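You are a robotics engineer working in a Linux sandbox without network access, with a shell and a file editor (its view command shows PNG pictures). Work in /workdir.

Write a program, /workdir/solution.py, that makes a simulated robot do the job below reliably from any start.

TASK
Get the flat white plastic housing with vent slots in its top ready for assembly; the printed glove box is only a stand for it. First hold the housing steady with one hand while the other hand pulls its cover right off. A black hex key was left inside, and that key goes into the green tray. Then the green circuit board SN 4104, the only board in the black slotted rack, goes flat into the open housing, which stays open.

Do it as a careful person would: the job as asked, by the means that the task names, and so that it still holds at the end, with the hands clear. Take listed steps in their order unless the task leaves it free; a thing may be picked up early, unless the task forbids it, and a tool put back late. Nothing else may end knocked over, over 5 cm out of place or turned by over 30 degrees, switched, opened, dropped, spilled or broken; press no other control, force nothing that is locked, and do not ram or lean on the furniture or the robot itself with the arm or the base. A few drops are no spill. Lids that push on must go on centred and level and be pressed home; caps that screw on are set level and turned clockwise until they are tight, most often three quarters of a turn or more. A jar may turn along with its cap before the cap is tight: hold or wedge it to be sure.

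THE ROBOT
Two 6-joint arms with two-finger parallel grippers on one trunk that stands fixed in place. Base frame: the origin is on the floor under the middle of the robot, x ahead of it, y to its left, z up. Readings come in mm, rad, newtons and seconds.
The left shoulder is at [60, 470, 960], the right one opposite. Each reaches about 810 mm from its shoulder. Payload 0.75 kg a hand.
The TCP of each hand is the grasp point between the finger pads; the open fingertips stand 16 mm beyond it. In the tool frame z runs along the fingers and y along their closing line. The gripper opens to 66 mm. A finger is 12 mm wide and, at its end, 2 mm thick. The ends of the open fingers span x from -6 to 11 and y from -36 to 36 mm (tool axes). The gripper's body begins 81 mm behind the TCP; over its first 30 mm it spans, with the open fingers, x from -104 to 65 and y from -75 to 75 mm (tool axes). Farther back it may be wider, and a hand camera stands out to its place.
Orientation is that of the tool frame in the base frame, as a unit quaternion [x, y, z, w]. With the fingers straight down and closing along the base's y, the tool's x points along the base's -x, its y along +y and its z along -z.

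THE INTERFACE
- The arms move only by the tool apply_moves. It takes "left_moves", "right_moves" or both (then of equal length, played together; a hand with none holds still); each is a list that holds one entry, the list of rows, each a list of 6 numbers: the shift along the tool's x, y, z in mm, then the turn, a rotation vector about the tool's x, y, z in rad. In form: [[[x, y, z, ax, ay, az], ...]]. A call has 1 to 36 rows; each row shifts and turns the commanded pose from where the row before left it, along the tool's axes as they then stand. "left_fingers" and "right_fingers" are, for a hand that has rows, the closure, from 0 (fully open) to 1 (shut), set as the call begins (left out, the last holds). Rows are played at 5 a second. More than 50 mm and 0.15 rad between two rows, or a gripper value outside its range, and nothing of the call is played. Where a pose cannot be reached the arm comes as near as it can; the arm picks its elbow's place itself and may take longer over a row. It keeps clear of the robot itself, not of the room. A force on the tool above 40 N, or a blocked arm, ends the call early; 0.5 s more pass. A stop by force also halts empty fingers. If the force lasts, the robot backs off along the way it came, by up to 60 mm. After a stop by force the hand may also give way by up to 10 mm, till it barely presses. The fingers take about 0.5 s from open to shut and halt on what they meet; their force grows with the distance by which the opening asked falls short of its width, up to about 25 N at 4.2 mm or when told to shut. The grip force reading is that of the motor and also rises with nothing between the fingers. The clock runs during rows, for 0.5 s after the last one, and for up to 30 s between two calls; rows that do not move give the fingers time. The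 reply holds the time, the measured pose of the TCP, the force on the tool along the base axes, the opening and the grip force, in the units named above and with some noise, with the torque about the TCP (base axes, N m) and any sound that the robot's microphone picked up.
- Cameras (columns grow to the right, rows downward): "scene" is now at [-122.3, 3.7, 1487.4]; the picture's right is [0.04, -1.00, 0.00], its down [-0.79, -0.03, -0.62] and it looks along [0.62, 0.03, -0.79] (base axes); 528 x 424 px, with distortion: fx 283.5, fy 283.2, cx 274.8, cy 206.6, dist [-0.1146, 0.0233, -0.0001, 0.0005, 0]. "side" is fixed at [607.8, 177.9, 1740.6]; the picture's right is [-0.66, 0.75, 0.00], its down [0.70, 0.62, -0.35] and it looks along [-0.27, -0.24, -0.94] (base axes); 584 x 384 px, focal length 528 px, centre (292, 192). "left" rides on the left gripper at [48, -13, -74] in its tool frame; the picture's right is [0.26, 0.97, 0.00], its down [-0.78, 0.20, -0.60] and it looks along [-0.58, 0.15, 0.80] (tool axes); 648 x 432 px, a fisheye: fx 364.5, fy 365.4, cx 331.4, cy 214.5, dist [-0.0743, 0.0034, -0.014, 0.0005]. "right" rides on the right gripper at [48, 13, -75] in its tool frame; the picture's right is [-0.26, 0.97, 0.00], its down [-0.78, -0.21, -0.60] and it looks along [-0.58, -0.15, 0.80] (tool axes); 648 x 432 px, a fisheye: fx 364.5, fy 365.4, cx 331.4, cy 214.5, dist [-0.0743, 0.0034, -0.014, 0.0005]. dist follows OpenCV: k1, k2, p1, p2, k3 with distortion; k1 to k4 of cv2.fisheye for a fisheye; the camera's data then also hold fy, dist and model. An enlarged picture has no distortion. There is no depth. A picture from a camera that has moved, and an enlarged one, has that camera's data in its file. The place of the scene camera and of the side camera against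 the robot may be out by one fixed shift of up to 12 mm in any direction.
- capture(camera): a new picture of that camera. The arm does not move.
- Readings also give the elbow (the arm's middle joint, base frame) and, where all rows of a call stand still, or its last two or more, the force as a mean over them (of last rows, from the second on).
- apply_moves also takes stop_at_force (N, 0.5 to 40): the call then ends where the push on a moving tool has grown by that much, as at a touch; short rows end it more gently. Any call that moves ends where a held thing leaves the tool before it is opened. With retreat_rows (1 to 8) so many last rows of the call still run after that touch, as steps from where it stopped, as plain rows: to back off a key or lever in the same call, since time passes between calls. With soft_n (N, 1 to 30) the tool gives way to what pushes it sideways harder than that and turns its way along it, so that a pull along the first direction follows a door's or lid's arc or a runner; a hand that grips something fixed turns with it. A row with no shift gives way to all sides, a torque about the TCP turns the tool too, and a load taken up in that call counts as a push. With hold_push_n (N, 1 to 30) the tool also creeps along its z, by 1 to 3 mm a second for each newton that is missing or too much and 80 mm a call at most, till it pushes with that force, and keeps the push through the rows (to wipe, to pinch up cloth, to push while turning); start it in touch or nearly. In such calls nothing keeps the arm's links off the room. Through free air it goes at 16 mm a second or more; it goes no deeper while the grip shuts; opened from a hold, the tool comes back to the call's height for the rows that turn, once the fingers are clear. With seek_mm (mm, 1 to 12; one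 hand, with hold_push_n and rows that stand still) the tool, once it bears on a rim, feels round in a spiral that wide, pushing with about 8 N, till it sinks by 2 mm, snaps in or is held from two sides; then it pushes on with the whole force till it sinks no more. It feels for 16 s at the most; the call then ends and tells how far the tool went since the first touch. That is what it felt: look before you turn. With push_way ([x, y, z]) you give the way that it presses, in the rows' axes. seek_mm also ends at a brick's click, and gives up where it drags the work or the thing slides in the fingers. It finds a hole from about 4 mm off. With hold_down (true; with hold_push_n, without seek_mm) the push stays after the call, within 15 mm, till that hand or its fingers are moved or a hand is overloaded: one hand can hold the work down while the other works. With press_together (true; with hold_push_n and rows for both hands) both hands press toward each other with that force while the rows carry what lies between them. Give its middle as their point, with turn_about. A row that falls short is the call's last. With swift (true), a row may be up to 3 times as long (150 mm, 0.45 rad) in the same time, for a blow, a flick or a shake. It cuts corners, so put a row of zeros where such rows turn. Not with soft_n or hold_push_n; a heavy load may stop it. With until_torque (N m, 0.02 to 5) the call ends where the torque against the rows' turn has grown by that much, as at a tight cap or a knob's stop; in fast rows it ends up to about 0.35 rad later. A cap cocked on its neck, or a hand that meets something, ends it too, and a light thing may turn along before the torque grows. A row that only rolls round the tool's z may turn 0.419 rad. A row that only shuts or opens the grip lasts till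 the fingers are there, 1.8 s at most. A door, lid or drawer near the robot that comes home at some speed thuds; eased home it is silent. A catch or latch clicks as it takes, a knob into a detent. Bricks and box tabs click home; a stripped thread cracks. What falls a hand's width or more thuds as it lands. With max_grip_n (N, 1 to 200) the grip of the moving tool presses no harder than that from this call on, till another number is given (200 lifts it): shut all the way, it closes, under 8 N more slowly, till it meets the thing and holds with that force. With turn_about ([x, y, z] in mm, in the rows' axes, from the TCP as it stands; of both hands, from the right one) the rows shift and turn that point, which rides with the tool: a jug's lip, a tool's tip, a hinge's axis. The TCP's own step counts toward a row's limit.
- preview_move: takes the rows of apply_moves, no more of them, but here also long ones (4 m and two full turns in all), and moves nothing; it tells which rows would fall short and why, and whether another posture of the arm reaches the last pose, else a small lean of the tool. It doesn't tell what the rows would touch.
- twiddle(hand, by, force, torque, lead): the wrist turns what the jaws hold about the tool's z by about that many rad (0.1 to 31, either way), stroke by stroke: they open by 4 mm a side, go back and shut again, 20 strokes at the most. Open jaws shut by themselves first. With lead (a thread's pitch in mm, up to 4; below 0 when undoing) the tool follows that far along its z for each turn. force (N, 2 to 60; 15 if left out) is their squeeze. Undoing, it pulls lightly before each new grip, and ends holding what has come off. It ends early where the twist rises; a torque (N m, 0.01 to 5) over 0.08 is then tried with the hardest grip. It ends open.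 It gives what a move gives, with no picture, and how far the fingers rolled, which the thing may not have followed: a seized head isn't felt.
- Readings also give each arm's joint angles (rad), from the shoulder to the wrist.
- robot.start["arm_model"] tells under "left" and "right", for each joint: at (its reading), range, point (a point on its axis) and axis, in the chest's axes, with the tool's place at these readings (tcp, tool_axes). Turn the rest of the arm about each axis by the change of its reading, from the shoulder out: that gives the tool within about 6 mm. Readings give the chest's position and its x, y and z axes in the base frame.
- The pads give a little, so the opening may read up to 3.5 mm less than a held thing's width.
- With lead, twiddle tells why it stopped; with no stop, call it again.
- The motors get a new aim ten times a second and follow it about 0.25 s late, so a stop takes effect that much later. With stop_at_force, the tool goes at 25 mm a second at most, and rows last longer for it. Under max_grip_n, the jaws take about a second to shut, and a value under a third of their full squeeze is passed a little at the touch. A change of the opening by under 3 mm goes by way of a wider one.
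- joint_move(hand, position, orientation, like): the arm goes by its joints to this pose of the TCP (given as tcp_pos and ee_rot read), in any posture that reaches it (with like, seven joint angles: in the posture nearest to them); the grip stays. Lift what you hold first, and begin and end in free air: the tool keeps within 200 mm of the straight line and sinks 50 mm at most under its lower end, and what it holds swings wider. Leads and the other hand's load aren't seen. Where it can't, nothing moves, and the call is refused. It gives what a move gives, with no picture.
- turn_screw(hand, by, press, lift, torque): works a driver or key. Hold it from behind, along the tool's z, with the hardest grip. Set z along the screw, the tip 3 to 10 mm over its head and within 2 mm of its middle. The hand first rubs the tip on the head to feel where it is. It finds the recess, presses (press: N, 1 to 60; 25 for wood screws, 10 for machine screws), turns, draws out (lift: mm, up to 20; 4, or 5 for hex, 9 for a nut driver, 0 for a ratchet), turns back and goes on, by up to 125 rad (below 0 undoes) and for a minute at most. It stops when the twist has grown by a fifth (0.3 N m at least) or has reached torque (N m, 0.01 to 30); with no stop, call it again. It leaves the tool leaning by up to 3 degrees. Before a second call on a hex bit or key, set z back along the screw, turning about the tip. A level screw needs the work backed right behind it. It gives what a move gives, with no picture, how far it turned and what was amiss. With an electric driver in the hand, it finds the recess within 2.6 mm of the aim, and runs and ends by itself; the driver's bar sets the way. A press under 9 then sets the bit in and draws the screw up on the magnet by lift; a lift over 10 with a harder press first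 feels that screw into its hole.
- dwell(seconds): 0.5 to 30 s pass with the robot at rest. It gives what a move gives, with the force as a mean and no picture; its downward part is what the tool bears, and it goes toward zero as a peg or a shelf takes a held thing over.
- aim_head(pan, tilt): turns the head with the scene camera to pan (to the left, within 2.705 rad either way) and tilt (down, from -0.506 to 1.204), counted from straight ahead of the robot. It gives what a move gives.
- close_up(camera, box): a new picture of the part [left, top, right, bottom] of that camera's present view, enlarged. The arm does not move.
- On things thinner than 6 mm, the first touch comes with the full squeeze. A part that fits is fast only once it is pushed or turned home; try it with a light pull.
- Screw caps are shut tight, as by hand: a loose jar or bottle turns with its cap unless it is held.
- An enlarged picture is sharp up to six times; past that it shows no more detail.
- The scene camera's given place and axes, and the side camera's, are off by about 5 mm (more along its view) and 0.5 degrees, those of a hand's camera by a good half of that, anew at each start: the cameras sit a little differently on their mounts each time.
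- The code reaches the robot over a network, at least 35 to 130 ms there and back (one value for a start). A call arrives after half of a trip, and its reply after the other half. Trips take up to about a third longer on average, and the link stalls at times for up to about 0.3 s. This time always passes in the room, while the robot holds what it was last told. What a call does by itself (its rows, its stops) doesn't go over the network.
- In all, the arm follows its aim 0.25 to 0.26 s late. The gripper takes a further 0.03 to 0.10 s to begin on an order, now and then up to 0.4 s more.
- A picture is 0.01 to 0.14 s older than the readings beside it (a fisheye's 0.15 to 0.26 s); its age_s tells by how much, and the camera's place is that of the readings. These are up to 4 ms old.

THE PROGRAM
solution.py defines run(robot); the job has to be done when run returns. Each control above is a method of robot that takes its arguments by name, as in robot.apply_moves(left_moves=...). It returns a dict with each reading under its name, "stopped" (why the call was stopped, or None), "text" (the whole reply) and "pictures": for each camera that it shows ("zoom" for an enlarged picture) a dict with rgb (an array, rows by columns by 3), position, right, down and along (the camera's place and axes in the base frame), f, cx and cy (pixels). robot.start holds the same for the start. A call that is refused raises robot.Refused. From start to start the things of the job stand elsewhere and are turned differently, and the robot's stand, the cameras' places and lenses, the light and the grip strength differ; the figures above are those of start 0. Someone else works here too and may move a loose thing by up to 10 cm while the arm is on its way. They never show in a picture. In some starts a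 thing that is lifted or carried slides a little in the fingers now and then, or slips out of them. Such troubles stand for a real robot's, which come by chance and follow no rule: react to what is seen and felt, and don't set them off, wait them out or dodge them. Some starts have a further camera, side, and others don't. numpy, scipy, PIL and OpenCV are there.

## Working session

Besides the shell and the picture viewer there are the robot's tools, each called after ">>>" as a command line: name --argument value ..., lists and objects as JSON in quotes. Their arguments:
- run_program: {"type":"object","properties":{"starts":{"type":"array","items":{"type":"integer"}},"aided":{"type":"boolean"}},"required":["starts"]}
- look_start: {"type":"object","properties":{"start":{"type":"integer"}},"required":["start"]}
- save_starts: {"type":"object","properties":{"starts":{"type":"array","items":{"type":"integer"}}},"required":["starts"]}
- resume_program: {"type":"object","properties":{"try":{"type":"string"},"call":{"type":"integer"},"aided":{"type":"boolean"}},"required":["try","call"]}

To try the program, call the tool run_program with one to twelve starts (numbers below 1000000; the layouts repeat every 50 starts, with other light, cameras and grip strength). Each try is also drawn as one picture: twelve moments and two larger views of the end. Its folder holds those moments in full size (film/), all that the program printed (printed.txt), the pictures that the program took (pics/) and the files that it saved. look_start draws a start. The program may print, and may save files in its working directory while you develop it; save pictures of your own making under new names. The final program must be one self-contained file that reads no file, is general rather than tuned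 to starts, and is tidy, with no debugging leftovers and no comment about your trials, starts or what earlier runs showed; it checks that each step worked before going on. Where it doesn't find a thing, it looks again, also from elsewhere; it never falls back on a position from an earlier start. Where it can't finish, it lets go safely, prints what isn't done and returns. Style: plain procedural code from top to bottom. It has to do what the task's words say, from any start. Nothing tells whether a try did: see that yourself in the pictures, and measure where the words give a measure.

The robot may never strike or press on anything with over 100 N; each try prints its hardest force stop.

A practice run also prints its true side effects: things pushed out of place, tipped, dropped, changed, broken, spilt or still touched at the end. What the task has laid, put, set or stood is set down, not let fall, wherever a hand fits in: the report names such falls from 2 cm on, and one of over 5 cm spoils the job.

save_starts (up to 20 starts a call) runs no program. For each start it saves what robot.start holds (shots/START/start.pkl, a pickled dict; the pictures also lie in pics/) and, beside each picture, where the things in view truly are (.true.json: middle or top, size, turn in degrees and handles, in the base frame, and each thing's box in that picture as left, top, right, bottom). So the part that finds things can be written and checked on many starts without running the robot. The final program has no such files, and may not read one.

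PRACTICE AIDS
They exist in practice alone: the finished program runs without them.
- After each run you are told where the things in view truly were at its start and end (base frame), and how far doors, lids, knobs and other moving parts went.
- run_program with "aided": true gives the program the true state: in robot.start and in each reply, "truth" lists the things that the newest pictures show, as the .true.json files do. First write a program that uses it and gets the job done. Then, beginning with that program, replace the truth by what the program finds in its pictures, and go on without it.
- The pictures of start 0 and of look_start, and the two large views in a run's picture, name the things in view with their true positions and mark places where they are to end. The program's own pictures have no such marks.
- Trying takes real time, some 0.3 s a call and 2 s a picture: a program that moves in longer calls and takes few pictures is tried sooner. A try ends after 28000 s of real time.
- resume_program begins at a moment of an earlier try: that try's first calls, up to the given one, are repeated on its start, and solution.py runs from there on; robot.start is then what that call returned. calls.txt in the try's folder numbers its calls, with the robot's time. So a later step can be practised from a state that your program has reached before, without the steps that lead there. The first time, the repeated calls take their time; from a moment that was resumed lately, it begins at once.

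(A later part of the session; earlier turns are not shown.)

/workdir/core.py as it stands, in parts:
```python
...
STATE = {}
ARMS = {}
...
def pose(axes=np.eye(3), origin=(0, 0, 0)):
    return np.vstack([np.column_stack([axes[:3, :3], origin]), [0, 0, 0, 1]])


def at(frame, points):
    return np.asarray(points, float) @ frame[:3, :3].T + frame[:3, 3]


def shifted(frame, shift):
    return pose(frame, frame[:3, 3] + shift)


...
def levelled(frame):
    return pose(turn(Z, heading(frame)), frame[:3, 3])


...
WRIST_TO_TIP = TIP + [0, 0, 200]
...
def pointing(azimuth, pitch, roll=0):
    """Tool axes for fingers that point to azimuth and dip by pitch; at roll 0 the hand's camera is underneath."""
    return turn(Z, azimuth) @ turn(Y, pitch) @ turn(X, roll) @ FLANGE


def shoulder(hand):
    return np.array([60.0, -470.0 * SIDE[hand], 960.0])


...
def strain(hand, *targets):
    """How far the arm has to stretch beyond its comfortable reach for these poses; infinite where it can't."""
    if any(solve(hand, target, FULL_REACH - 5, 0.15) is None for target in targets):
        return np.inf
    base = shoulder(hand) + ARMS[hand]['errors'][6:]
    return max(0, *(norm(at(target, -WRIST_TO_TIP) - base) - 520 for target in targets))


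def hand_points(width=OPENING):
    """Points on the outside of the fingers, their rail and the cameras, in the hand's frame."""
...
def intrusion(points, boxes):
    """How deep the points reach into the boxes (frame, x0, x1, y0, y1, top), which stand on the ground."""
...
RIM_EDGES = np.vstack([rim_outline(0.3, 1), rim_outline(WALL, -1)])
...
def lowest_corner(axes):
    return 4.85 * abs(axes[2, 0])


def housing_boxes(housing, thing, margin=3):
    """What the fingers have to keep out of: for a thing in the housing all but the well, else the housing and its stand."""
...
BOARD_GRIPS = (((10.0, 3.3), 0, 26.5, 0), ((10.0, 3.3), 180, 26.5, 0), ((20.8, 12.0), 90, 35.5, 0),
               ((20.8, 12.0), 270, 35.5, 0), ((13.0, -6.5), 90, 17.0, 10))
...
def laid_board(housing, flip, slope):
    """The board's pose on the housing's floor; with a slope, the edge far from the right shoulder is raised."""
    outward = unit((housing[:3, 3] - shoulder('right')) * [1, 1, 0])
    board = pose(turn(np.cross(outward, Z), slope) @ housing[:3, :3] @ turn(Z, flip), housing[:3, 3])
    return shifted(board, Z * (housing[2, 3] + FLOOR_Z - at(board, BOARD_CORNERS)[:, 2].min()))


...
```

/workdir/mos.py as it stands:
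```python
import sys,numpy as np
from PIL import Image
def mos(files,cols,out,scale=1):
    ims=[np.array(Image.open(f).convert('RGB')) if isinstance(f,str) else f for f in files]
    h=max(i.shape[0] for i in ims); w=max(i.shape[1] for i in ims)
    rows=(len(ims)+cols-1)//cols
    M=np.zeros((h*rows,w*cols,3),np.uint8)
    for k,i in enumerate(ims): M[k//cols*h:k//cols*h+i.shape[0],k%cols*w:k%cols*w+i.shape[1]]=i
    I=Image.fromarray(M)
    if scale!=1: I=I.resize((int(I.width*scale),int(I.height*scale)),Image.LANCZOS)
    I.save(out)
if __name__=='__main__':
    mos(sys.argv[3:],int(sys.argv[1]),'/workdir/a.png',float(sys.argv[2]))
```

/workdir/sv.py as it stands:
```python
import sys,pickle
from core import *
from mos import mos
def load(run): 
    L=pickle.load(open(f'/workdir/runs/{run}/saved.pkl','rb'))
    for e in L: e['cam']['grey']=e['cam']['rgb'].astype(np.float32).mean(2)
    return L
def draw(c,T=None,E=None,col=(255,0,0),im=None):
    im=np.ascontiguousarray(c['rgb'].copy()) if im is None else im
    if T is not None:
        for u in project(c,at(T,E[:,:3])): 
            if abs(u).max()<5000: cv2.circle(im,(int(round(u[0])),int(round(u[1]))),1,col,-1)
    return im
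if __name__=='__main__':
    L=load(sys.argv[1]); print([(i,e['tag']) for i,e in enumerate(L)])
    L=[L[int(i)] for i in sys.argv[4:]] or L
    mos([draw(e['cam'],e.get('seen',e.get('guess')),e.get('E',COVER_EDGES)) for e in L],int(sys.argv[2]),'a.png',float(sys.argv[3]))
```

```bash
cd /workdir; cat > lg.sh <<'E'
#!/bin/bash
d=$(ls -d /workdir/runs/*_start$1 | tail -1); grep -v "close_up\|capture" $d/log.txt | sed 's/, /,/g; s/  */ /g; s/\[ /[/g; s/ \]/]/g; s/\. / /g; s/\.\]/]/g; s/find_//' | cut -c1-${2:-170}
E
cat > ls.sh <<'E'
#!/bin/bash
# short log: only looks, notes, and moves with events
./lg.sh $1 ${2:-170} | grep -v "^#.*op[0-9.]* *$"
E
chmod +x ls.sh; ./ls.sh 0
```

```text
#1 5s l n21 [230 562 1117] lag[-0.1 -1.5 2.5] d422 F14 op66.2 H[490,-52,880]/-90/0 B[508,-322,868]/-90/0 T[469,202,812]/23/0 C[490,-52,897]/-90/0 G[490,-52,833]/-90/0 R[4
 = calibrate_mount True
 = calibrate_mount True
== open_housing
 0 cover [476.6 -44.6 905.3] h0.4 t0.7 
 1 cover [474.6 -44.1 906.1] h0.2 t0.1 
 2 cover [497.9 -51.5 904.5] h2.9 t0.8 
 = calibrate left [23.4 -7.4 -1.5] [-0.7 -0.4 2.6] -> [0.4 -0.5 0.5 -0.8 2.1 -0.5] [-6.8 7 3.4]
 3 cover [475.4 -44.5 906.6] h0.3 t0.8 
 4 cover [473.7 -44.3 907.1] h0.3 t0.2 
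 5 cover [483.4 -46.8 899.5] h-3.3 t6.0 
 = calibrate right [8.7 -2.5 -6.6] [5.4 2.6 -3.5] -> [1.9 0.1 0.3 -4.9 1.7 -2.3] [-6.5 9 4]
#42 54s lP n1 [476 32 879] lag[-1.9 -2.8 -0.1] d499 F19 op55.9 H[491,-50,880]/-90/0 C[491,-50,897]/-90/0 
#52 65s r n6 [474 -92 906] lag[0.7 -0 -1.7] d526 F24 op3.3 C[487,-24,897]/-91/0 
 6 cover [470.8 -16 905.1] h-0.5 t0.5 K[455,-62,872]/-86/0
 7 right_wall [474.8 -50.3 906.1] h0.3 t0.0 1.0 
== hold_housing
 8 right_wall [474.8 -50.6 906.1] h0.3 t0.0 1.0 
 9 tray [456.6 206.3 818.6] h23.0 t0.0 (168,160,26429) 
 = choose_cover_spot (array([507.6,417.3,806.1]),-45)
== pull_cover
 11 cover [471.5 -16.9 905.2] h-0.0 t0.1 
#81 110s l n0 [472 32 904] lag[-0.3 2.6 -2.2] d478 F16 op6.3 H[487,-59,880]/-90/0 C[488,-26,898]/-91/1 
#82 112s l n6 [472 58 915] lag[-0.9 1.2 -4.6] d466 F20 op5.0 C[489,1,904]/-91/6 
#83 114s l n7 [471 94 947] lag[0.9 0.8 0.6] d450 F19 op5.3 C[487,37,934]/-91/8 
#84 116s l n7 [471 184 957] lag[0.9 0.3 0.8] d424 F18 op5.3 C[487,127,944]/-91/8 
== lay_cover
#85 117s l n4 [470 186 1001] lag[0.6 -1.5 1.2] d429 F10 op5.3 C[487,129,988]/-91/8 
#86 122s l n17 [483 439 995] lag[1.9 0.9 -1.2] d311 F17 op5.3 C[534,399,981]/-46/12 
#87 123s l n4 [483 440 947] lag[1.6 0.2 2.9] d302 F6 op5.3 C[535,400,932]/-46/12 
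#88 126s l n8 [484 439 899] lag[0.8 0.9 0.8] d318 F11 op5.3 C[531,404,868]/-46/32 
#89 127s l n5 [484 437 873] lag[0.8 2.9 1.2] d316 F7 op5.3 C[531,402,842]/-46/32 
#90 128s l n0 [483 437 873] lag[1.6 3 1.8] d315 F4 op14.3 C[530,402,839]/-46/30 
#91 130s l n0 [483 438 872] lag[1.7 2.3 3.1] d315 F3 op30.4 C[529,403,835]/-46/27 
#92 131s l n0 [483 438 871] lag[2.1 2.5 3.8] d315 F5 op60.0 C[526,406,827]/-46/20 
#93 133s lP n8 [485 436 856] lag[2.1 2.1 0.1] d328 F9 op60.1 C[528,404,822]/-46/16 
#94 135s lP n7 [482 438 829] lag[1.2 3.3 0.3] d337 F14 op60.0 C[527,405,810]/-46/6 
#95 138s lP n8 [463 460 828] lag[0.2 2.6 0.8] d322 F16 op60.0 C[508,424,809]/-47/4 
#96 139s l n3 [462 459 899] lag[0.4 1 1.3] d335 F10 op60.0 C[505,425,841]/-47/32 
#97 141s rP n8 [442 -96 889] lag[-1.3 0.9 -0.4] d525 F23 op3.3 H[479,-33,880]/-90/0 C[507,423,803]/-46/0 
 12 cover None K[448,-38,872]/-87/0
== move_key
 13 rim [462.9 -25.6 906.1] h0.0 t0.0 5.4 
 14 tray [456.5 205.9 818.6] h22.9 t0.0 (168,160,26455) 
 15 rim_close_by [463.4 -25.9 905.5] h-0.2 t0.2 16.0 
 = calibrate left [0.4 -0.3 -0.5] [-0 0.2 -0.3] -> [0.4 -0.5 0.3 -1 2.1 -0.1] [-8.1 7.7 2.3]
 16 fit_key [417.6 -42.6 878.6] h105.7 t180.0 0.8809523809523809 
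 17 key [417.6 -42.6 878.6] h105.7 t180.0 
 = key_grip (array([-0.1,-0.5,-0.9]),14)
== pick_key
 18 fit_key [417 -41.5 878.6] h96.2 t180.0 0.8928571428571429 
#123 196s lP n3 [418 -31 881] lag[-1.9 0.7 -0.9] d559 F10 op14.0 H[475,-32,880]/-88/0 K[446,-38,872]/-86/0 
#126 199s l n0 [418 -31 880] lag[-1.8 1.3 -3.8] d558 F7 op4.6 K[448,-42,872]/-96/0 
#127 201s l n3 [419 -31 894] lag[-1 0.2 -2.8] d562 F10 op4.6 K[449,-42,887]/-96/0 
#128 202s l n5 [419 -31 941] lag[-0.8 -0.1 -1.9] d574 F9 op4.6 K[450,-42,934]/-96/0 
== place_key
#129 206s l n12 [471 243 944] lag[-0.3 1.8 -0.6] d479 F20 op4.6 K[503,232,938]/-96/0 
#130 207s l n2 [472 244 915] lag[-1.6 0.5 1.1] d471 F7 op4.6 K[504,234,909]/-96/0 
 19 tray [453.7 209.3 831.1] h22.7 t0.0 (151,155,18301) 
#132 209s l n6 [439 209 857] lag[-0.9 0.5 0] d439 F7 op4.6 K[471,199,851]/-97/0 
#133 210s l n4 [439 208 830] lag[-0.7 2.4 -1.1] d435 F6 op4.6 K[470,198,823]/-97/0 
#134 212s lP n4 [439 209 815] lag[0 1.2 -0.5] d433 F6 op4.6 K[470,199,808]/-97/0 
#135 213s lP n1 [438 209 813] lag[0.5 1.2 -1] d432 F9 op4.6 K[469,199,806]/-97/0 
 20 tray [453.7 210.4 831.1] h22.6 t0.0 (151,157,23001) 
 21 fit_key [436.9 198.3 812.6] h-104.0 t180.0 1.0 
 22 key [436.9 198.3 812.6] h-104.0 t180.0 
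== move_board
 23 rim [459.8 -24.3 906.1] h2.5 t0.0 5.0 
 24 board None (0.34,0.16,1) 
 25 board [500.6 -311.4 865.1] h0.4 t0.5 (0.76,0.96,1) 
 = plan_board (array([0 , 0.6,-0.8]),17.0,0,0)
 26 rim_close_by None 4.9 
 27 board [491.5 -314.5 865.1] h0.2 t0.5 (0.81,0.93,1) 
== pick_board
 28 board [491.8 -314 864.6] h0.2 t0.5 (0.76,0.81,1) 
#166 266s r n4 [506 -319 879] lag[0 0.4 1.9] d465 F10 op16.0 B[509,-322,878]/-90/0 
#167 268s r n6 [506 -319 929] lag[0.3 0.4 1.7] d476 F11 op16.0 B[509,-321,928]/-90/0 
 29 rim [458.9 -25.4 906.1] h2.4 t0.0 5.3 B[509,-321,930]/-90/0
== lower_board
#171 274s r n2 [506 -320 948] lag[0 0.6 0] d482 F10 op16.0 B[509,-321,947]/-90/0 
#172 279s r n20 [472 -30 948] lag[0.6 -1.7 -0.6] d547 F26 op16.0 B[476,-32,945]/-88/0 
#173 280s r n2 [474 -30 932] lag[-1.7 -1.4 -0.2] d543 F8 op16.0 B[478,-32,930]/-88/0 
 30 board [460.4 -24.9 927.7] h2.6 t0.8 (0.73,0.63,1) 
#175 295s r n3 [473 -30 913] lag[-0.5 -0.9 3.5] d537 F10 op16.0 B[477,-32,910]/-88/0 
#176 296s r n1 [474 -29 919] lag[-1.5 -1 -3.1] d537 F29 op16.0 B[478,-31,916]/-88/1 
#178 298s r n1 [473 -30 917] lag[-0.6 -0.8 -0.5] d537 F5 op16.0 B[477,-32,914]/-88/0 
#179 300s rP n5 [474 -30 899] lag[-1.3 -0.7 -1.3] d533 F8 op16.0 B[478,-32,897]/-88/1 
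#180 301s rP n4 [473 -30 883] lag[-1.1 -0.6 0.3] d530 F9 op16.0 B[478,-32,881]/-88/0 
#181 302s rP n1 [473 -30 882] lag[-0.7 -0 -0] d530 F5 op16.0 B[478,-33,879]/-88/0 
#184 306s r n0 [474 -29 881] lag[-1.5 -1.1 -3.3] d529 F7 op25.2 B[480,-32,878]/-88/0 
 31 rim [459.4 -24.5 906.1] h2.4 t0.0 6.3 
 32 board [465.3 -24.3 878.8] h2.5 t0.9 (0.76,0.9,1) 
board in housing [5.9 -0 2.7] 0.8543440219397851
Done: the cover is off,the key is in the tray and the board lies in the housing.
real time 610.5624861717224
```

>>> run_program --starts '[12,81,26]' --aided true

```text
start 12: the program ran to its end; ended at 377 s after 240 calls; force stops 0; side effects: hex key tipped; picture: runs/030_start12/film.png
truly, at the start (base frame, mm): board housing middle [521.0, 100.0, 880.0], turned -90.0 degrees; green pass tray top [518.0, 351.0, 804.0], turned 72.0 degrees; circuit board middle [539.0, -170.0, 868.0], turned -90.0 degrees; near housing well top [521.0, 100.0, 870.0], turned -90.0 degrees; housing cover middle [521.0, 100.0, 897.0], turned -90.0 degrees; board rack middle [521.0, -170.0, 830.0], turned -90.0 degrees; box of nitrile gloves middle [521.0, 100.0, 833.0], turned -90.0 degrees; pass tray middle [518.0, 351.0, 812.0], turned 72.0 degrees
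truly, at the end (base frame, mm): board housing middle [507.0, 71.0, 880.0], turned -89.0 degrees; hex key middle [523.0, 349.0, 806.0], turned -86.0 degrees; green pass tray top [518.0, 351.0, 804.0], turned 72.0 degrees; circuit board middle [539.0, -170.0, 868.0], turned -90.0 degrees; near housing well top [507.0, 71.0, 870.0], turned -89.0 degrees; housing cover middle [486.0, 613.0, 803.0], turned -90.0 degrees
truly, parts that move: belt direction switch turns from -25 (shut) to 25 (open) degrees: -25 at the start, -25 to -25 on the way, -25 at the end; shuttle switch turns from -25 (shut) to 25 (open) degrees: -25 at the start, -25 to -25 on the way, -25 at the end; belt stop button slides from 0 (shut) to 4 (open) mm: -0 at the start, -0 to -0 on the way, -0 at the end; reset button slides from 0 (shut) to 4 (open) mm: -0 at the start, -0 to -0 on the way, -0 at the end; belt start button slides from 0 (shut) to 4 (open) mm: -0 at the start, -0 to -0 on the way, -0 at the end; belt speed dial turns from 0 (shut) to 180 (open) degrees: 90 at the start, 90 to 90 on the way, 90 at the end; firmware button slides from 0 (shut) to 4 (open) mm: -0 at the start, -0 to -0 on the way, -0 at the end; main switch turns from 0 (shut) to 90 (open) degrees: 90 at the start, 90 to 90 on the way, 90 at the end
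Trouble: the board lies where the hand cannot grip it.
Trouble: the board lies where the hand cannot grip it.
Trouble: the board lies where the hand cannot grip it.
Trouble: the board lies where the hand cannot grip it.
Trouble: the board lies where the hand cannot grip it.
Trouble: the board lies where the hand cannot grip it.
Not done: lay the board into the housing.

start 81: the program ran to its end; ended at 383 s after 220 calls; force stops 0; side effects: none; picture: runs/030_start81/film.png
truly, at the start (base frame, mm): board housing middle [440.0, 10.0, 880.0], turned -90.0 degrees; green pass tray top [411.0, 267.0, 804.0], turned -155.0 degrees; circuit board middle [416.0, -263.0, 814.0], turned 0.0 degrees; near housing well top [440.0, 10.0, 870.0], turned -90.0 degrees; housing cover middle [440.0, 10.0, 897.0], turned -90.0 degrees; box of nitrile gloves middle [440.0, 10.0, 833.0], turned -90.0 degrees; board rack middle [440.0, -260.0, 830.0], turned -90.0 degrees; pass tray middle [411.0, 267.0, 812.0], turned -155.0 degrees; radio module middle [632.0, 135.0, 819.0], turned -2.0 degrees; parts tray middle [632.0, 40.0, 811.0], turned -90.0 degrees; belt direction switch middle [628.0, 350.0, 886.0], turned to -25.0 degrees (shut -25.0, open 25.0); firmware button middle [635.0, -345.0, 833.0], slid to -0.0 (shut 0.0, open 4.0); belt stop button middle [640.0, 410.0, 868.0], slid to -0.0 (shut 0.0, open 4.0)
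truly, at the end (base frame, mm): board housing middle [444.0, 4.0, 880.0], turned -89.0 degrees; hex key middle [412.0, 264.0, 806.0], turned -89.0 degrees; green pass tray top [411.0, 267.0, 804.0], turned -155.0 degrees; circuit board middle [443.0, 7.0, 878.0], turned -89.0 degrees; near housing well top [444.0, 4.0, 870.0], turned -89.0 degrees; housing cover middle [421.0, 527.0, 803.0], turned -90.0 degrees
truly, parts that move: belt direction switch turns from -25 (shut) to 25 (open) degrees: -25 at the start, -25 to -25 on the way, -25 at the end; firmware button slides from 0 (shut) to 4 (open) mm: -0 at the start, -0 to -0 on the way, -0 at the end; belt stop button slides from 0 (shut) to 4 (open) mm: -0 at the start, -0 to -0 on the way, -0 at the end; shuttle switch turns from -25 (shut) to 25 (open) degrees: -25 at the start, -25 to -25 on the way, -25 at the end; reset button slides from 0 (shut) to 4 (open) mm: -0 at the start, -0 to -0 on the way, -0 at the end; belt start button slides from 0 (shut) to 4 (open) mm: -0 at the start, -0 to -0 on the way, -0 at the end; belt speed dial turns from 0 (shut) to 180 (open) degrees: 90 at the start, 90 to 90 on the way, 90 at the end; main switch turns from 0 (shut) to 90 (open) degrees: 90 at the start, 90 to 90 on the way, 90 at the end
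Done: the cover is off, the key is in the tray and the board lies in the housing.

start 26: the program ran to its end; ended at 590 s after 311 calls; force stops 0; side effects: none; picture: runs/030_start26/film.png
truly, at the start (base frame, mm): board housing middle [490.0, 95.0, 880.0], turned -90.0 degrees; green pass tray top [526.0, 406.0, 804.0], turned 48.0 degrees; circuit board middle [493.0, -176.0, 814.0], turned 1.0 degrees; near housing well top [490.0, 95.0, 870.0], turned -90.0 degrees; housing cover middle [490.0, 95.0, 897.0], turned -90.0 degrees; board rack middle [490.0, -175.0, 830.0], turned -90.0 degrees; box of nitrile gloves middle [490.0, 95.0, 833.0], turned -90.0 degrees; pass tray middle [526.0, 406.0, 812.0], turned 48.0 degrees; belt direction switch middle [678.0, 350.0, 886.0], turned to -25.0 degrees (shut -25.0, open 25.0); radio module middle [682.0, 220.0, 819.0], turned -2.0 degrees; parts tray middle [682.0, 125.0, 811.0], turned -90.0 degrees; belt stop button middle [690.0, 410.0, 868.0], slid to -0.0 (shut 0.0, open 4.0)
truly, at the end (base frame, mm): board housing middle [475.0, 63.0, 880.0], turned -89.0 degrees; hex key middle [525.0, 404.0, 806.0], turned -89.0 degrees; green pass tray top [526.0, 406.0, 804.0], turned 48.0 degrees; circuit board middle [491.0, -175.0, 814.0], turned 1.0 degrees; near housing well top [475.0, 63.0, 870.0], turned -89.0 degrees; housing cover middle [494.0, 675.0, 803.0], turned -75.0 degrees
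truly, parts that move: belt direction switch turns from -25 (shut) to 25 (open) degrees: -25 at the start, -25 to -25 on the way, -25 at the end; belt stop button slides from 0 (shut) to 4 (open) mm: -0 at the start, -0 to -0 on the way, -0 at the end; shuttle switch turns from -25 (shut) to 25 (open) degrees: -25 at the start, -25 to -25 on the way, -25 at the end; belt start button slides from 0 (shut) to 4 (open) mm: -0 at the start, -0 to -0 on the way, -0 at the end; reset button slides from 0 (shut) to 4 (open) mm: -0 at the start, -0 to -0 on the way, -0 at the end; belt speed dial turns from 0 (shut) to 180 (open) degrees: 90 at the start, 90 to 90 on the way, 90 at the end; main switch turns from 0 (shut) to 90 (open) degrees: 90 at the start, 90 to 90 on the way, 90 at the end; firmware button slides from 0 (shut) to 4 (open) mm: -0 at the start, -0 to -0 on the way, -0 at the end
Not done: lay the board into the housing.
```

```bash
cd /workdir; ./ls.sh 12 | sed -n '/== lay_cover/,/Trouble/p'
```

```text
== lay_cover
#87 129s l n3 [514 323 998] lag[1.1 -0.4 2.3] d466 F9 op5.3 C[512,266,976]/-94/12 
#88 134s l n21 [486 623 953] lag[-0.4 1.2 3] d552 F25 op5.3 C[487,566,931]/-91/13 
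#90 138s l n8 [485 623 904] lag[0.8 1.4 2.3] d535 F24 op5.3 C[486,574,865]/-91/33 
#91 140s l n5 [486 622 881] lag[-0.1 1.6 -0.2] d533 F6 op5.3 C[487,571,841]/-91/32 
#92 141s l n0 [486 622 880] lag[0.1 2.1 1.1] d533 F4 op14.4 C[487,571,838]/-91/30 
#93 142s l n0 [485 622 878] lag[0.6 2.3 2.4] d533 F8 op30.2 C[486,572,834]/-90/26 
#94 143s l n0 [485 622 878] lag[0.7 2.4 2.7] d533 F4 op60.1 C[486,576,827]/-90/20 
#95 146s lP n8 [486 619 862] lag[-0.2 1.6 -0.4] d518 F24 op60.1 C[487,575,821]/-91/15 
#96 148s lP n7 [486 625 835] lag[-0.5 1.5 -0.1] d509 F24 op60.1 C[487,581,810]/-91/5 
#97 150s lP n8 [485 653 833] lag[0.3 2.4 0.9] d525 F23 op60.1 C[487,608,809]/-90/4 
#98 152s l n5 [484 653 952] lag[1.3 0.6 0.6] d544 F9 op60.1 C[486,613,803]/-90/0 
#99 155s rP n8 [481 5 895] lag[1.1 -0.4 -0.2] d528 F14 op2.9 H[499,68,886]/-88/5 
#100 156s r n0 [481 4 896] lag[1.3 -0.1 -0.9] d528 F7 op14.3 H[499,69,880]/-88/0 
 12 cover None K[499,69,872]/-88/0
== move_key
 13 rim [500.4 75.5 911.1] h1.5 t0.0 5.5 
 14 tray [524.9 358.8 823.6] h72.8 t0.0 (164,173,27297) 
 15 rim_close_by [500.9 76.4 907.2] h1.9 t0.6 15.5 
 = calibrate left [0.5 0.9 -4] [0.4 0.5 0.4] -> [0.2 -0.3 -0.1 0 1 5.7] [6.2 7.9 9]
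 16 fit_key [485.5 64.3 883.6] h139.0 t180.0 0.9523809523809523 
 17 key [485.5 64.3 883.6] h139.0 t180.0 
 = key_grip (array([0 ,-0.5,-0.9]),20)
== pick_key
 18 fit_key [486.1 64.7 883.6] h129.6 t180.0 0.9047619047619048 
#127 208s l n0 [487 63 884] lag[-0.9 1.7 -3.4] d525 F7 op4.9 H[505,68,880]/-88/0 
#128 210s l n3 [487 62 899] lag[-0.1 0.7 -2.3] d527 F9 op4.9 K[499,68,886]/-88/0 
#129 212s l n5 [486 62 945] lag[0.2 -0.6 -0.9] d539 F9 op4.9 K[499,68,932]/-88/0 
== place_key
#130 213s l n1 [486 62 950] lag[0.1 0.4 -0.4] d540 F9 op4.9 K[499,68,937]/-88/0 
#131 216s l n14 [511 252 951] lag[-0 0 0] d485 F11 op0.2 H[505,72,880]/-88/0 K[491,198,868]/-86/180 STOP stopped in row 10 (left hand): the held thing left the tool; the 
 19 tray [522.7 356 836.1] h72.1 t0.0 (153,157,19552) 
 20 tray [522.5 355.5 836.1] h72.3 t0.0 (153,157,23168) 
 21 key None 
== move_key
 22 rim [507.5 77.8 911.1] h1.7 t0.0 5.7 
 23 tray [524.7 358.8 823.6] h72.7 t0.0 (164,173,27264) 
 24 rim_close_by [507.1 77.6 911] h1.9 t0.1 13.8 
 = calibrate left [-0.4 -0.1 -0.1] [0 0.1 0.2] -> [0.3 -0.3 -0 0 0.9 5.6] [6.7 8.5 9.2]
 25 key None 
 26 key None 
 27 fit_key [509.9 194.8 880.9] h93.6 t0.0 0.9523809523809523 
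 28 key [509.9 194.8 880.9] h93.6 t0.0 
 = key_grip (array([0 ,-0.3,-0.9]),20)
== pick_key
 29 fit_key [509.9 195 880.9] h93.6 t0.0 0.9047619047619048 
#166 268s l n0 [515 194 880] lag[-5.1 0.9 -4.2] d499 F12 op4.9 H[507,71,879]/-89/0 G[523,98,833]/-91/0 K[496,198,868]/-86/180 
#167 270s l n3 [518 195 888] lag[-3.4 -0.4 4] d503 F10 op4.9 K[499,198,876]/-85/180 
#168 271s l n5 [522 194 931] lag[-3.5 0 1.5] d516 F9 op4.9 K[503,198,919]/-85/179 
== place_key
#169 272s l n1 [526 194 951] lag[-4 0.3 -1.6] d525 F9 op4.9 K[507,197,939]/-85/179 
#170 275s l n8 [536 381 947] lag[-2.1 1.2 1.2] d498 F20 op4.9 K[517,385,934]/-86/179 
#171 276s l n1 [536 381 941] lag[-2.2 1.2 0] d495 F6 op4.9 K[517,385,928]/-86/179 
 30 tray [523 356.9 836.1] h71.8 t0.0 (153,157,18839) 
#173 278s l n6 [542 345 862] lag[-3.1 1.9 -0.6] d481 F6 op4.9 K[522,349,850]/-86/180 
#174 280s l n4 [542 345 832] lag[-2.9 2.3 0.7] d477 F5 op4.9 K[522,349,820]/-86/179 
#175 282s lP n4 [543 345 819] lag[-4.1 2.1 -0.7] d475 F8 op4.9 K[523,349,807]/-86/180 
 31 tray [522.5 356.9 836.1] h71.6 t0.0 (152,158,23082) 
 32 fit_key [543.2 344.4 817.6] h93.8 t0.0 1.0 
 33 key [543.2 344.4 817.6] h93.8 t0.0 
== move_board
 34 rim [509.2 77.5 911.1] h1.1 t0.0 5.2 
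 35 board None (0.35,0.15,1) 
 36 board [545.5 -163.1 875] h0.5 t1.4 (0.74,0.98,1) 
Trouble: the board lies where the hand cannot grip it.
```

```bash
cd /workdir; ./ls.sh 26 | sed -n '/== move_board/,$p' | head -40;  ./ls.sh 26 | sed -n '/== lay_cover/,/== move_key/p' | tail -9; ./ls.sh 81 | sed -n '/== lay_cover/,/== move_key/p' | tail -9; ./ls.sh 81 | grep -v "^#"
```

```text
== move_board
 23 rim [480 69 920.3] h0.5 t0.0 5.3 
 24 board None (0.29,0.18,1) 
 25 board [479.1 -166 854.9] h90.4 t2.2 (0.79,0.86,1) 
 = plan_board (array([-0 ,-0.6,-0.8]),17.0,180,4)
 26 rim_close_by [479.7 70.8 920.5] h1.2 t0.6 14.4 
 = calibrate right [-0.2 1.7 0.1] [0.6 -0.2 0.6] -> [-1.2 -0.7 -0.2 3.9 1.5 2] [8.3 2.6 16.3]
 27 board [500.7 -170.6 829.9] h90.4 t1.4 (0.74,0.87,1) 
 28 board [495.6 -168.6 834.8] h89.9 t2.5 (0.72,0.62,1) 
== pick_board
 29 board [500 -170.2 829.7] h90.4 t1.0 (0.74,0.86,1) 
== move_board
 30 rim [478.6 68.8 920.3] h0.4 t0.0 5.6 
 31 board None (0.29,0.18,1) 
 32 board [491.4 -169.5 839.4] h90.0 t0.9 (0.78,0.84,1) 
 = plan_board (array([-0 ,-0.4,-0.9]),17.0,180,12)
 33 rim_close_by [480.5 69.2 920.7] h0.5 t0.1 13.8 
 = calibrate right [1.8 0.3 0.3] [0.1 -0 0.1] -> [-1.2 -0.7 -0.1 3.9 1.5 2] [6.4 2.5 16.4]
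 34 board [497.9 -170.7 829.4] h90.2 t0.9 (0.77,0.92,1) 
== pick_board
 35 board [497.7 -170 829.8] h90.1 t0.8 (0.83,0.85,1) 
== move_board
 36 rim [478.7 68.8 920.3] h0.4 t0.0 5.6 
 37 board None (0.29,0.21,1) 
 38 board [486.2 -167.5 845.1] h90.1 t1.8 (0.78,0.85,1) 
 = plan_board (array([-0 ,-0.6,-0.8]),17.0,180,4)
 39 rim_close_by [477.9 68.8 919.6] h0.6 t0.1 15.4 
 = calibrate right [-0.8 0.1 -0.7] [-0 0.1 0.2] -> [-1.2 -0.7 -0.1 3.9 1.4 2] [6.5 2.7 17]
 40 board [490.8 -167.6 835.5] h89.6 t0.8 (0.73,0.54,1) 
== pick_board
 41 board [496.9 -168.7 830.5] h90.4 t1.0 (0.75,0.81,1) 
== move_board
 42 rim [478.7 68.8 920.3] h0.3 t0.0 5.6 
 43 board None (0.29,0.2,1) 
 44 board [487.9 -168.1 843.1] h90.3 t1.5 (0.78,0.87,1) 
 = plan_board (array([-0 ,-0.6,-0.8]),17.0,180,4)
 45 rim_close_by [479.1 68.8 921.2] h0.4 t0.1 15.0 
 = calibrate right [0.4 -0.1 0.8] [0.1 -0 0] -> [-1.2 -0.7 -0.1 3.9 1.4 2] [6.2 3 16.6]
 46 board [490.6 -168 832.8] h89.6 t0.8 (0.73,0.58,1) 
== pick_board
#92 134s l n0 [492 685 886] lag[1.9 1.5 2.2] d550 F14 op60.3 C[502,640,827]/-75/20 
#93 136s lP n8 [492 683 869] lag[1.7 0.7 1] d538 F25 op60.3 C[503,639,821]/-75/15 
#94 139s lP n7 [491 688 843] lag[1.3 0.9 0.8] d531 F23 op60.3 C[502,642,809]/-75/5 
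#95 141s lP n8 [483 716 843] lag[2 1.4 -0.2] d544 F21 op60.3 C[495,669,809]/-74/5 
#96 143s l n5 [481 716 962] lag[1.9 0.3 0.3] d565 F7 op60.3 C[494,675,803]/-75/0 
#97 145s rP n9 [456 0 904] lag[-0.1 -0.3 -0.1] d509 F22 op3.2 H[471,64,883]/-89/3 
#98 147s r n0 [456 1 906] lag[0.1 -1.4 -2.3] d509 F19 op14.0 H[471,65,880]/-89/0 
 12 cover None K[470,64,872]/-89/0
== move_key
#90 131s l n0 [412 530 878] lag[-0.4 1.3 1.3] d431 F5 op14.2 C[419,487,839]/-90/31 
#91 133s l n0 [412 530 878] lag[-0.4 1.3 1.4] d431 F1 op30.3 C[419,489,835]/-90/27 
#92 134s l n0 [412 530 878] lag[-0.3 1.1 1.5] d431 F2 op60.3 C[419,493,828]/-90/21 
#93 136s lP n8 [412 526 860] lag[-1.1 1.4 -0.1] d419 F18 op60.3 C[419,490,822]/-90/16 
#94 138s lP n7 [413 531 833] lag[-1.8 2.1 0.8] d409 F17 op60.3 C[419,492,810]/-90/6 
#95 141s lP n8 [413 560 833] lag[-1.9 2.6 0.3] d425 F15 op60.3 C[420,520,809]/-90/5 
#96 142s l n5 [413 559 952] lag[0.5 0.6 0.1] d449 F10 op60.3 C[421,527,803]/-90/0 
 12 cover None 
== move_key
 = calibrate_mount True
 = calibrate_mount True
== open_housing
 0 cover [434.1 11.5 910.3] h-0.1 t1.3 
 1 cover [433.9 11.2 910.5] h0.1 t1.1 
 2 cover [443.2 11.3 905.9] h0.1 t0.9 
 = calibrate left [9.3 0.2 -4.7] [-0.9 -0.2 -0.1] -> [0.5 -0.6 -0 -1.4 -0.2 1.7] [-6 -0.6 4.2]
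 3 cover [434.3 11.2 910.2] h0.0 t1.0 
 4 cover [434 10.8 910.7] h0.0 t1.2 
 5 cover [441.7 10.1 899.3] h3.2 t3.2 
 = calibrate right [7.5 -0.7 -11.2] [-3 -1.1 3.2] -> [-0.1 -0.7 -0.5 1.6 0.5 3.3] [-2.4 -2.5 4.1]
 6 cover [435.5 40.1 911.6] h-0.2 t0.5 K[437,6,872]/-89/0
 7 right_wall [434.2 8.4 910.5] h0.8 t0.0 1.0 
== hold_housing
 8 right_wall [434.2 7.9 910.5] h0.8 t0.0 0.9696969696969697 
 9 tray [410.3 268 823] h25.0 t0.0 (166,158,25793) 
 = choose_cover_spot (array([411.3,499 ,810.5]),-90)
== pull_cover
 11 cover [435.2 39.5 909.8] h0.1 t0.2 
== lay_cover
 12 cover None 
== move_key
 13 rim [430.8 7.5 910.5] h1.1 t0.0 2.0 
 14 rim [430.2 7.5 910.5] h0.9 t0.0 2.0 
 15 rim [430.5 7.3 910.5] h1.0 t0.0 2.1 
 16 tray [410.4 268 823] h25.0 t0.0 (166,158,25780) 
 17 rim_close_by [433.5 8.4 909.1] h1.2 t0.1 13.8 
 = calibrate left [3 1.1 -1.4] [-0 0.1 0.2] -> [0.6 -0.5 -0 -1.4 -0.3 1.6] [-8.2 -0.4 6]
 18 fit_key [415.5 -3.5 883] h-92.1 t180.0 0.9166666666666666 
 19 key [415.5 -3.5 883] h-92.1 t180.0 
 = key_grip (array([0 ,-0.5,-0.9]),20)
== pick_key
 20 fit_key [415.2 -3.5 883] h112.0 t180.0 0.9047619047619048 
== place_key
 21 tray [404.4 266.5 835.5] h24.5 t0.0 (149,153,17212) 
 22 tray [404.5 266.7 835.5] h24.6 t0.0 (150,156,22428) 
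 23 fit_key [390.5 252.8 817] h34.8 t180.0 0.9761904761904762 
 24 key [390.5 252.8 817] h34.8 t180.0 
== move_board
 25 rim [408.7 39.4 910.5] h0.1 t0.0 2.2 
 26 rim [436 5.8 910.5] h1.3 t0.0 2.1 
 27 rim [409.1 39.5 910.5] h0.1 t0.0 2.2 
 28 board None (0.42,0.28,4) 
 29 board [418.2 -262.5 807.8] h89.9 t0.8 (0.8,0.95,1) 
 = plan_board (array([0.6, 0 ,-0.8]),26.5,0,0)
 30 rim_close_by None 2.0 
 31 board [417.4 -261.2 820.2] h89.5 t1.3 (0.84,0.89,1) 
== pick_board
 32 board [416 -261.7 819.7] h89.4 t1.0 (0.83,0.9,1) 
 33 rim [437.1 5.8 910.5] h1.2 t0.0 2.2 
 34 rim [409.1 -19 910.5] h0.4 t0.0 2.2 B[419,-262,926]/0/0
 35 rim [436.7 5.8 910.5] h1.2 t0.0 2.2 B[419,-262,928]/0/0
== lower_board
 36 board [433.8 7.9 937.8] h1.8 t1.8 (0.59,0.41,4) 
 37 rim [436.3 5.9 910.5] h1.3 t0.0 2.7 
 38 rim [436.4 5.9 910.5] h1.4 t0.0 2.6 
 39 rim [436.3 5.7 910.5] h1.2 t0.0 2.7 
 40 board [441.2 8.9 878.6] h1.4 t0.6 (0.7,0.84,1) 
board in housing [5 2.9 -1.9] 0.5643440773685791
Done: the cover is off,the key is in the tray and the board lies in the housing.
real time 717.2712199687958
```

```bash
cd /workdir; ./lg.sh 26 | sed -n '/== pick_board/,/== move_board/p' | head -14; python3 - <<'E'
from sv import *
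L=load('030_start81')
ims=[draw(L[i]['cam'],L[i]['seen'],RIM_EDGES) for i in (13,25,34,37)]+[draw(L[i]['cam']) for i in (10,30)]
mos(ims,3,'a.png',1.0)
E
```

```text
== pick_board
#163 276s r n3 [430 -160 959] lag[1.2 0 -1] d421 F9 op66.1 
#164 278s r n5 [502 -155 957] lag[0 -0.4 0.8] d470 F16 op66.1 
#165 280s r n4 [500 -154 879] lag[1.9 -1.6 0.4] d449 F6 op66.1 
 29 board [500 -170.2 829.7] h90.4 t1.0 (0.74,0.86,1) 
#167 282s r n1 [505 -156 863] lag[1.2 -0.9 0.8] d444 F7 op31.0 
#168 283s r n2 [506 -157 853] lag[0.1 -0.6 -1.1] d443 F7 op31.0 
#169 285s rP n5 [509 -155 843] lag[-2.3 -2.2 -7.2] d441 F9 op30.9 
#170 286s r n0 [509 -155 843] lag[-2.4 -2.3 -7] d441 F10 op31.0 
#171 288s r n4 [510 -153 856] lag[-0.5 -1.8 -1] d443 F9 op31.0 
#172 290s r n9 [510 -152 944] lag[0 -1.7 1.3] d463 F8 op31.0 
#173 291s r n1 [510 -150 959] lag[-0.2 -2.1 0.1] d469 F8 op31.0 
#174 297s r n24 [233 -561 1118] lag[-2.5 0.8 2] d406 F11 op31.0 
== move_board
```

View /workdir/a.png

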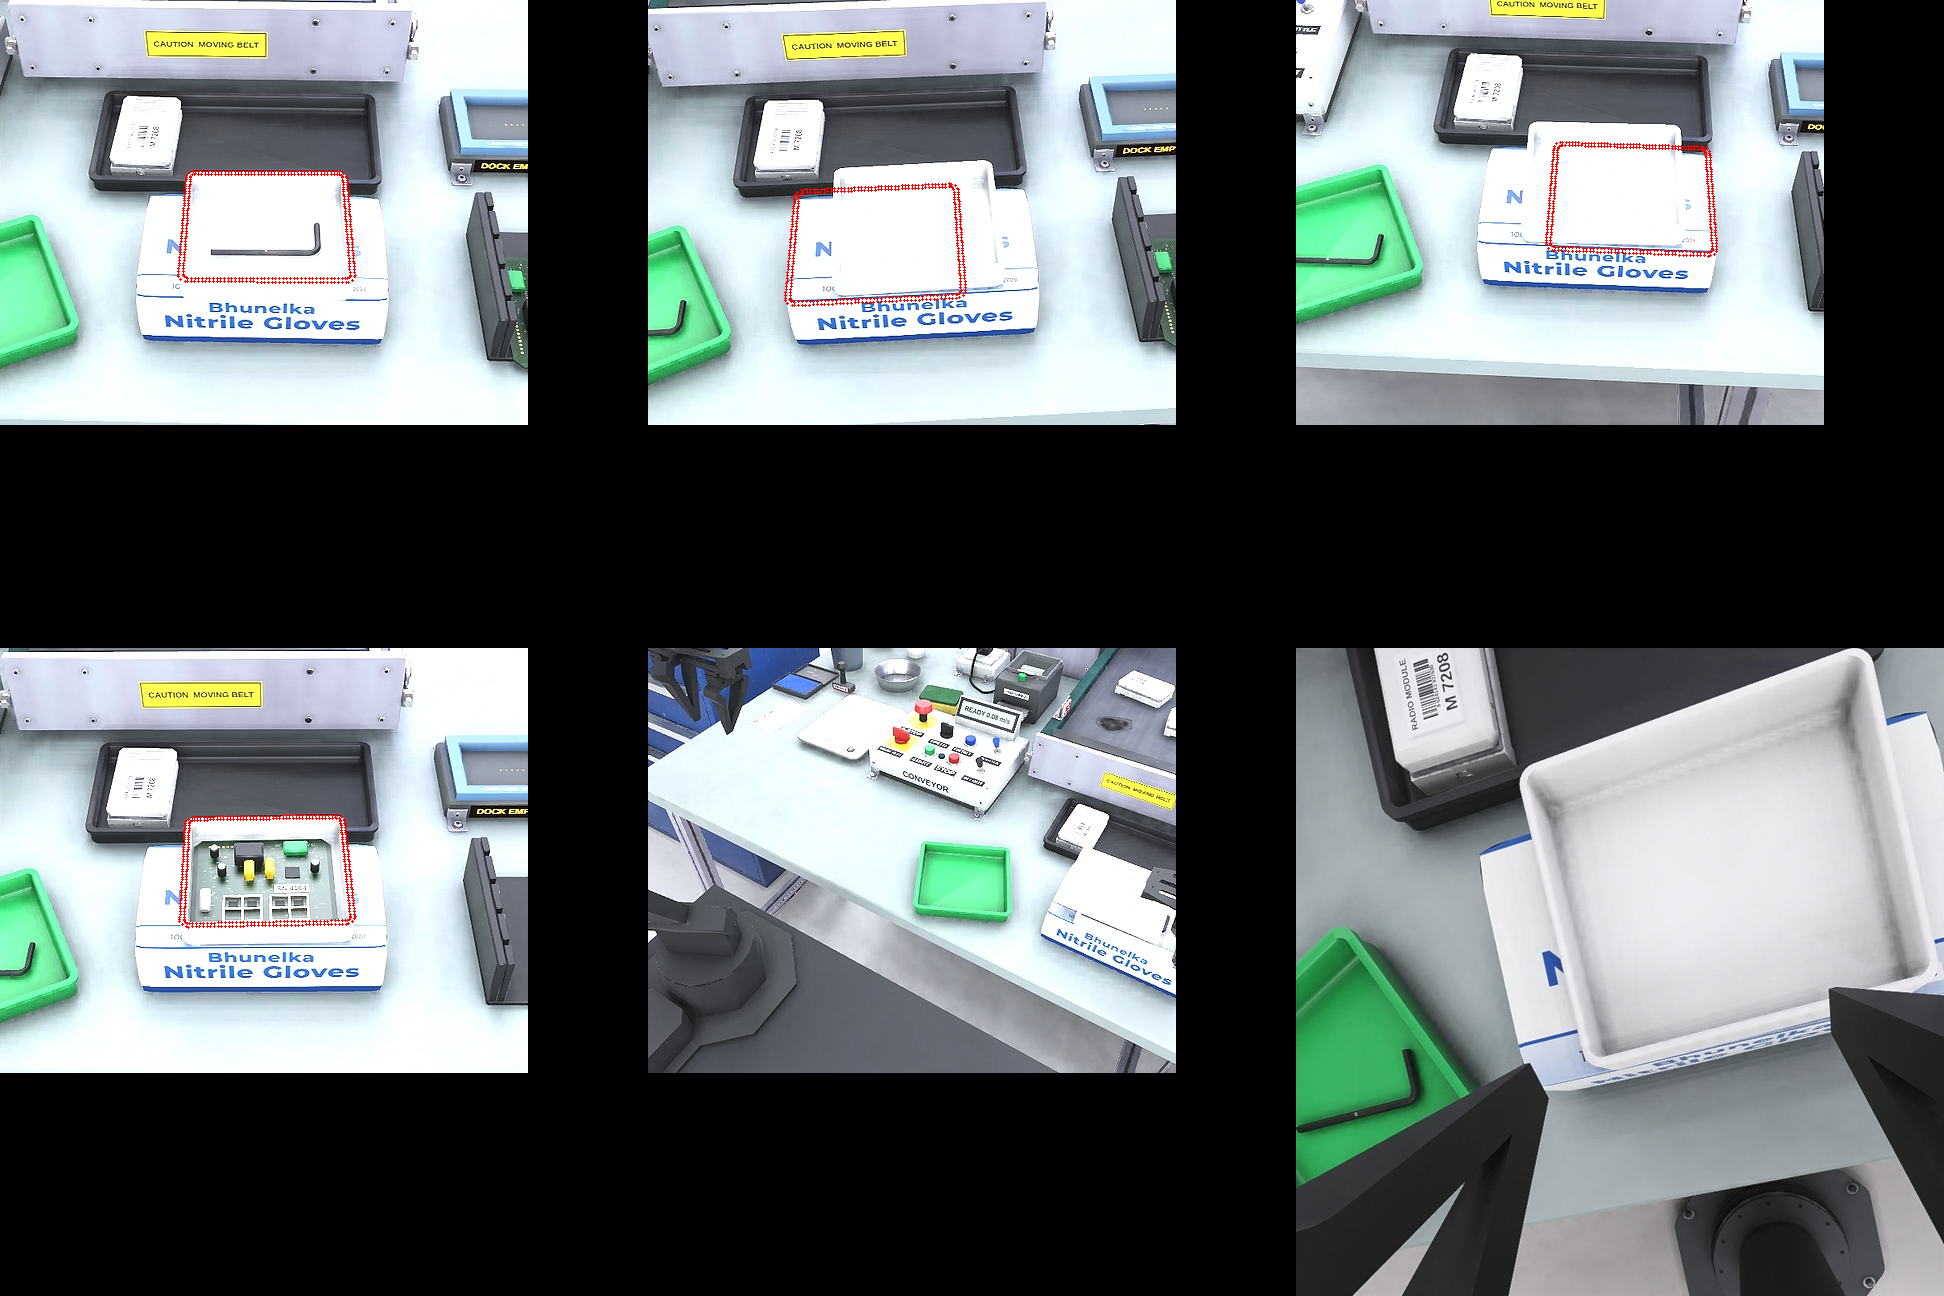

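```bash
cd /workdir; cat > an25.py <<'E'
from sv import *
L=load('030_start12'); e=L[36]; B=levelled(e['seen']); H=L[34]['seen']; STATE['top']=e['top']
ARMS['right']=dict(errors=e['errors']['right']); print(np.degrees(e['errors']['right'][:6]).round(1),e['errors']['right'][6:].round(1))
for middle,az,span,doubt in BOARD_GRIPS[2:]:
  if az==270: continue
  for pitch in (55,48,42):
    axes=pointing(az,pitch,180); hold=pose(axes,[*middle,1.5+lowest_corner(axes)])
    row=[]
    for slope in (0,4,8,12,15):
        l=laid_board(H,0,slope)@hold; base=shoulder('right')+ARMS['right']['errors'][6:]
        row.append(f"{norm(at(l,-WRIST_TO_TIP)-base):.0f}/{norm(at(shifted(l,Z*50),-WRIST_TO_TIP)-base):.0f} i{intrusion(at(l,hand_points(span+8)),housing_boxes(H,H)):.0f}")
    print(span,pitch,strain('right',B@hold),*row,sep=' | ')
im=draw(L[36]['cam']); c=L[36]['cam']
L2=load('029_start0'); mos([draw(L2[27]['cam']),draw(L2[28]['cam']),draw(L2[30]['cam'])],3,'a.png',1.0)
E
python3 an25.py
```

```text
[ 0.2 -0.3 -0.9 -0.4  0.5  7. ] [-1.1  8.1  2.6]
35.5 | 55 | 28.344817736034656 | 644/653 i0 | 632/642 i2 | 620/630 i4 | 609/619 i6 | 600/610 i8
35.5 | 48 | 19.48752612306282 | 628/637 i18 | 617/626 i20 | 607/616 i22 | 597/605 i24 | 589/598 i26
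35.5 | 42 | 13.042750933324214 | 617/624 i33 | 607/614 i35 | 597/605 i37 | 588/596 i39 | 582/589 i40
17.0 | 55 | 15.233499518742292 | 626/636 i0 | 614/624 i3 | 602/612 i6 | 591/601 i10 | 583/593 i13
17.0 | 48 | 6.871404332559223 | 611/620 i18 | 600/609 i21 | 589/598 i24 | 579/588 i28 | 572/580 i31
17.0 | 42 | 0.8293357534366805 | 599/607 i33 | 589/597 i37 | 580/587 i40 | 571/578 i43 | 565/572 i45
```

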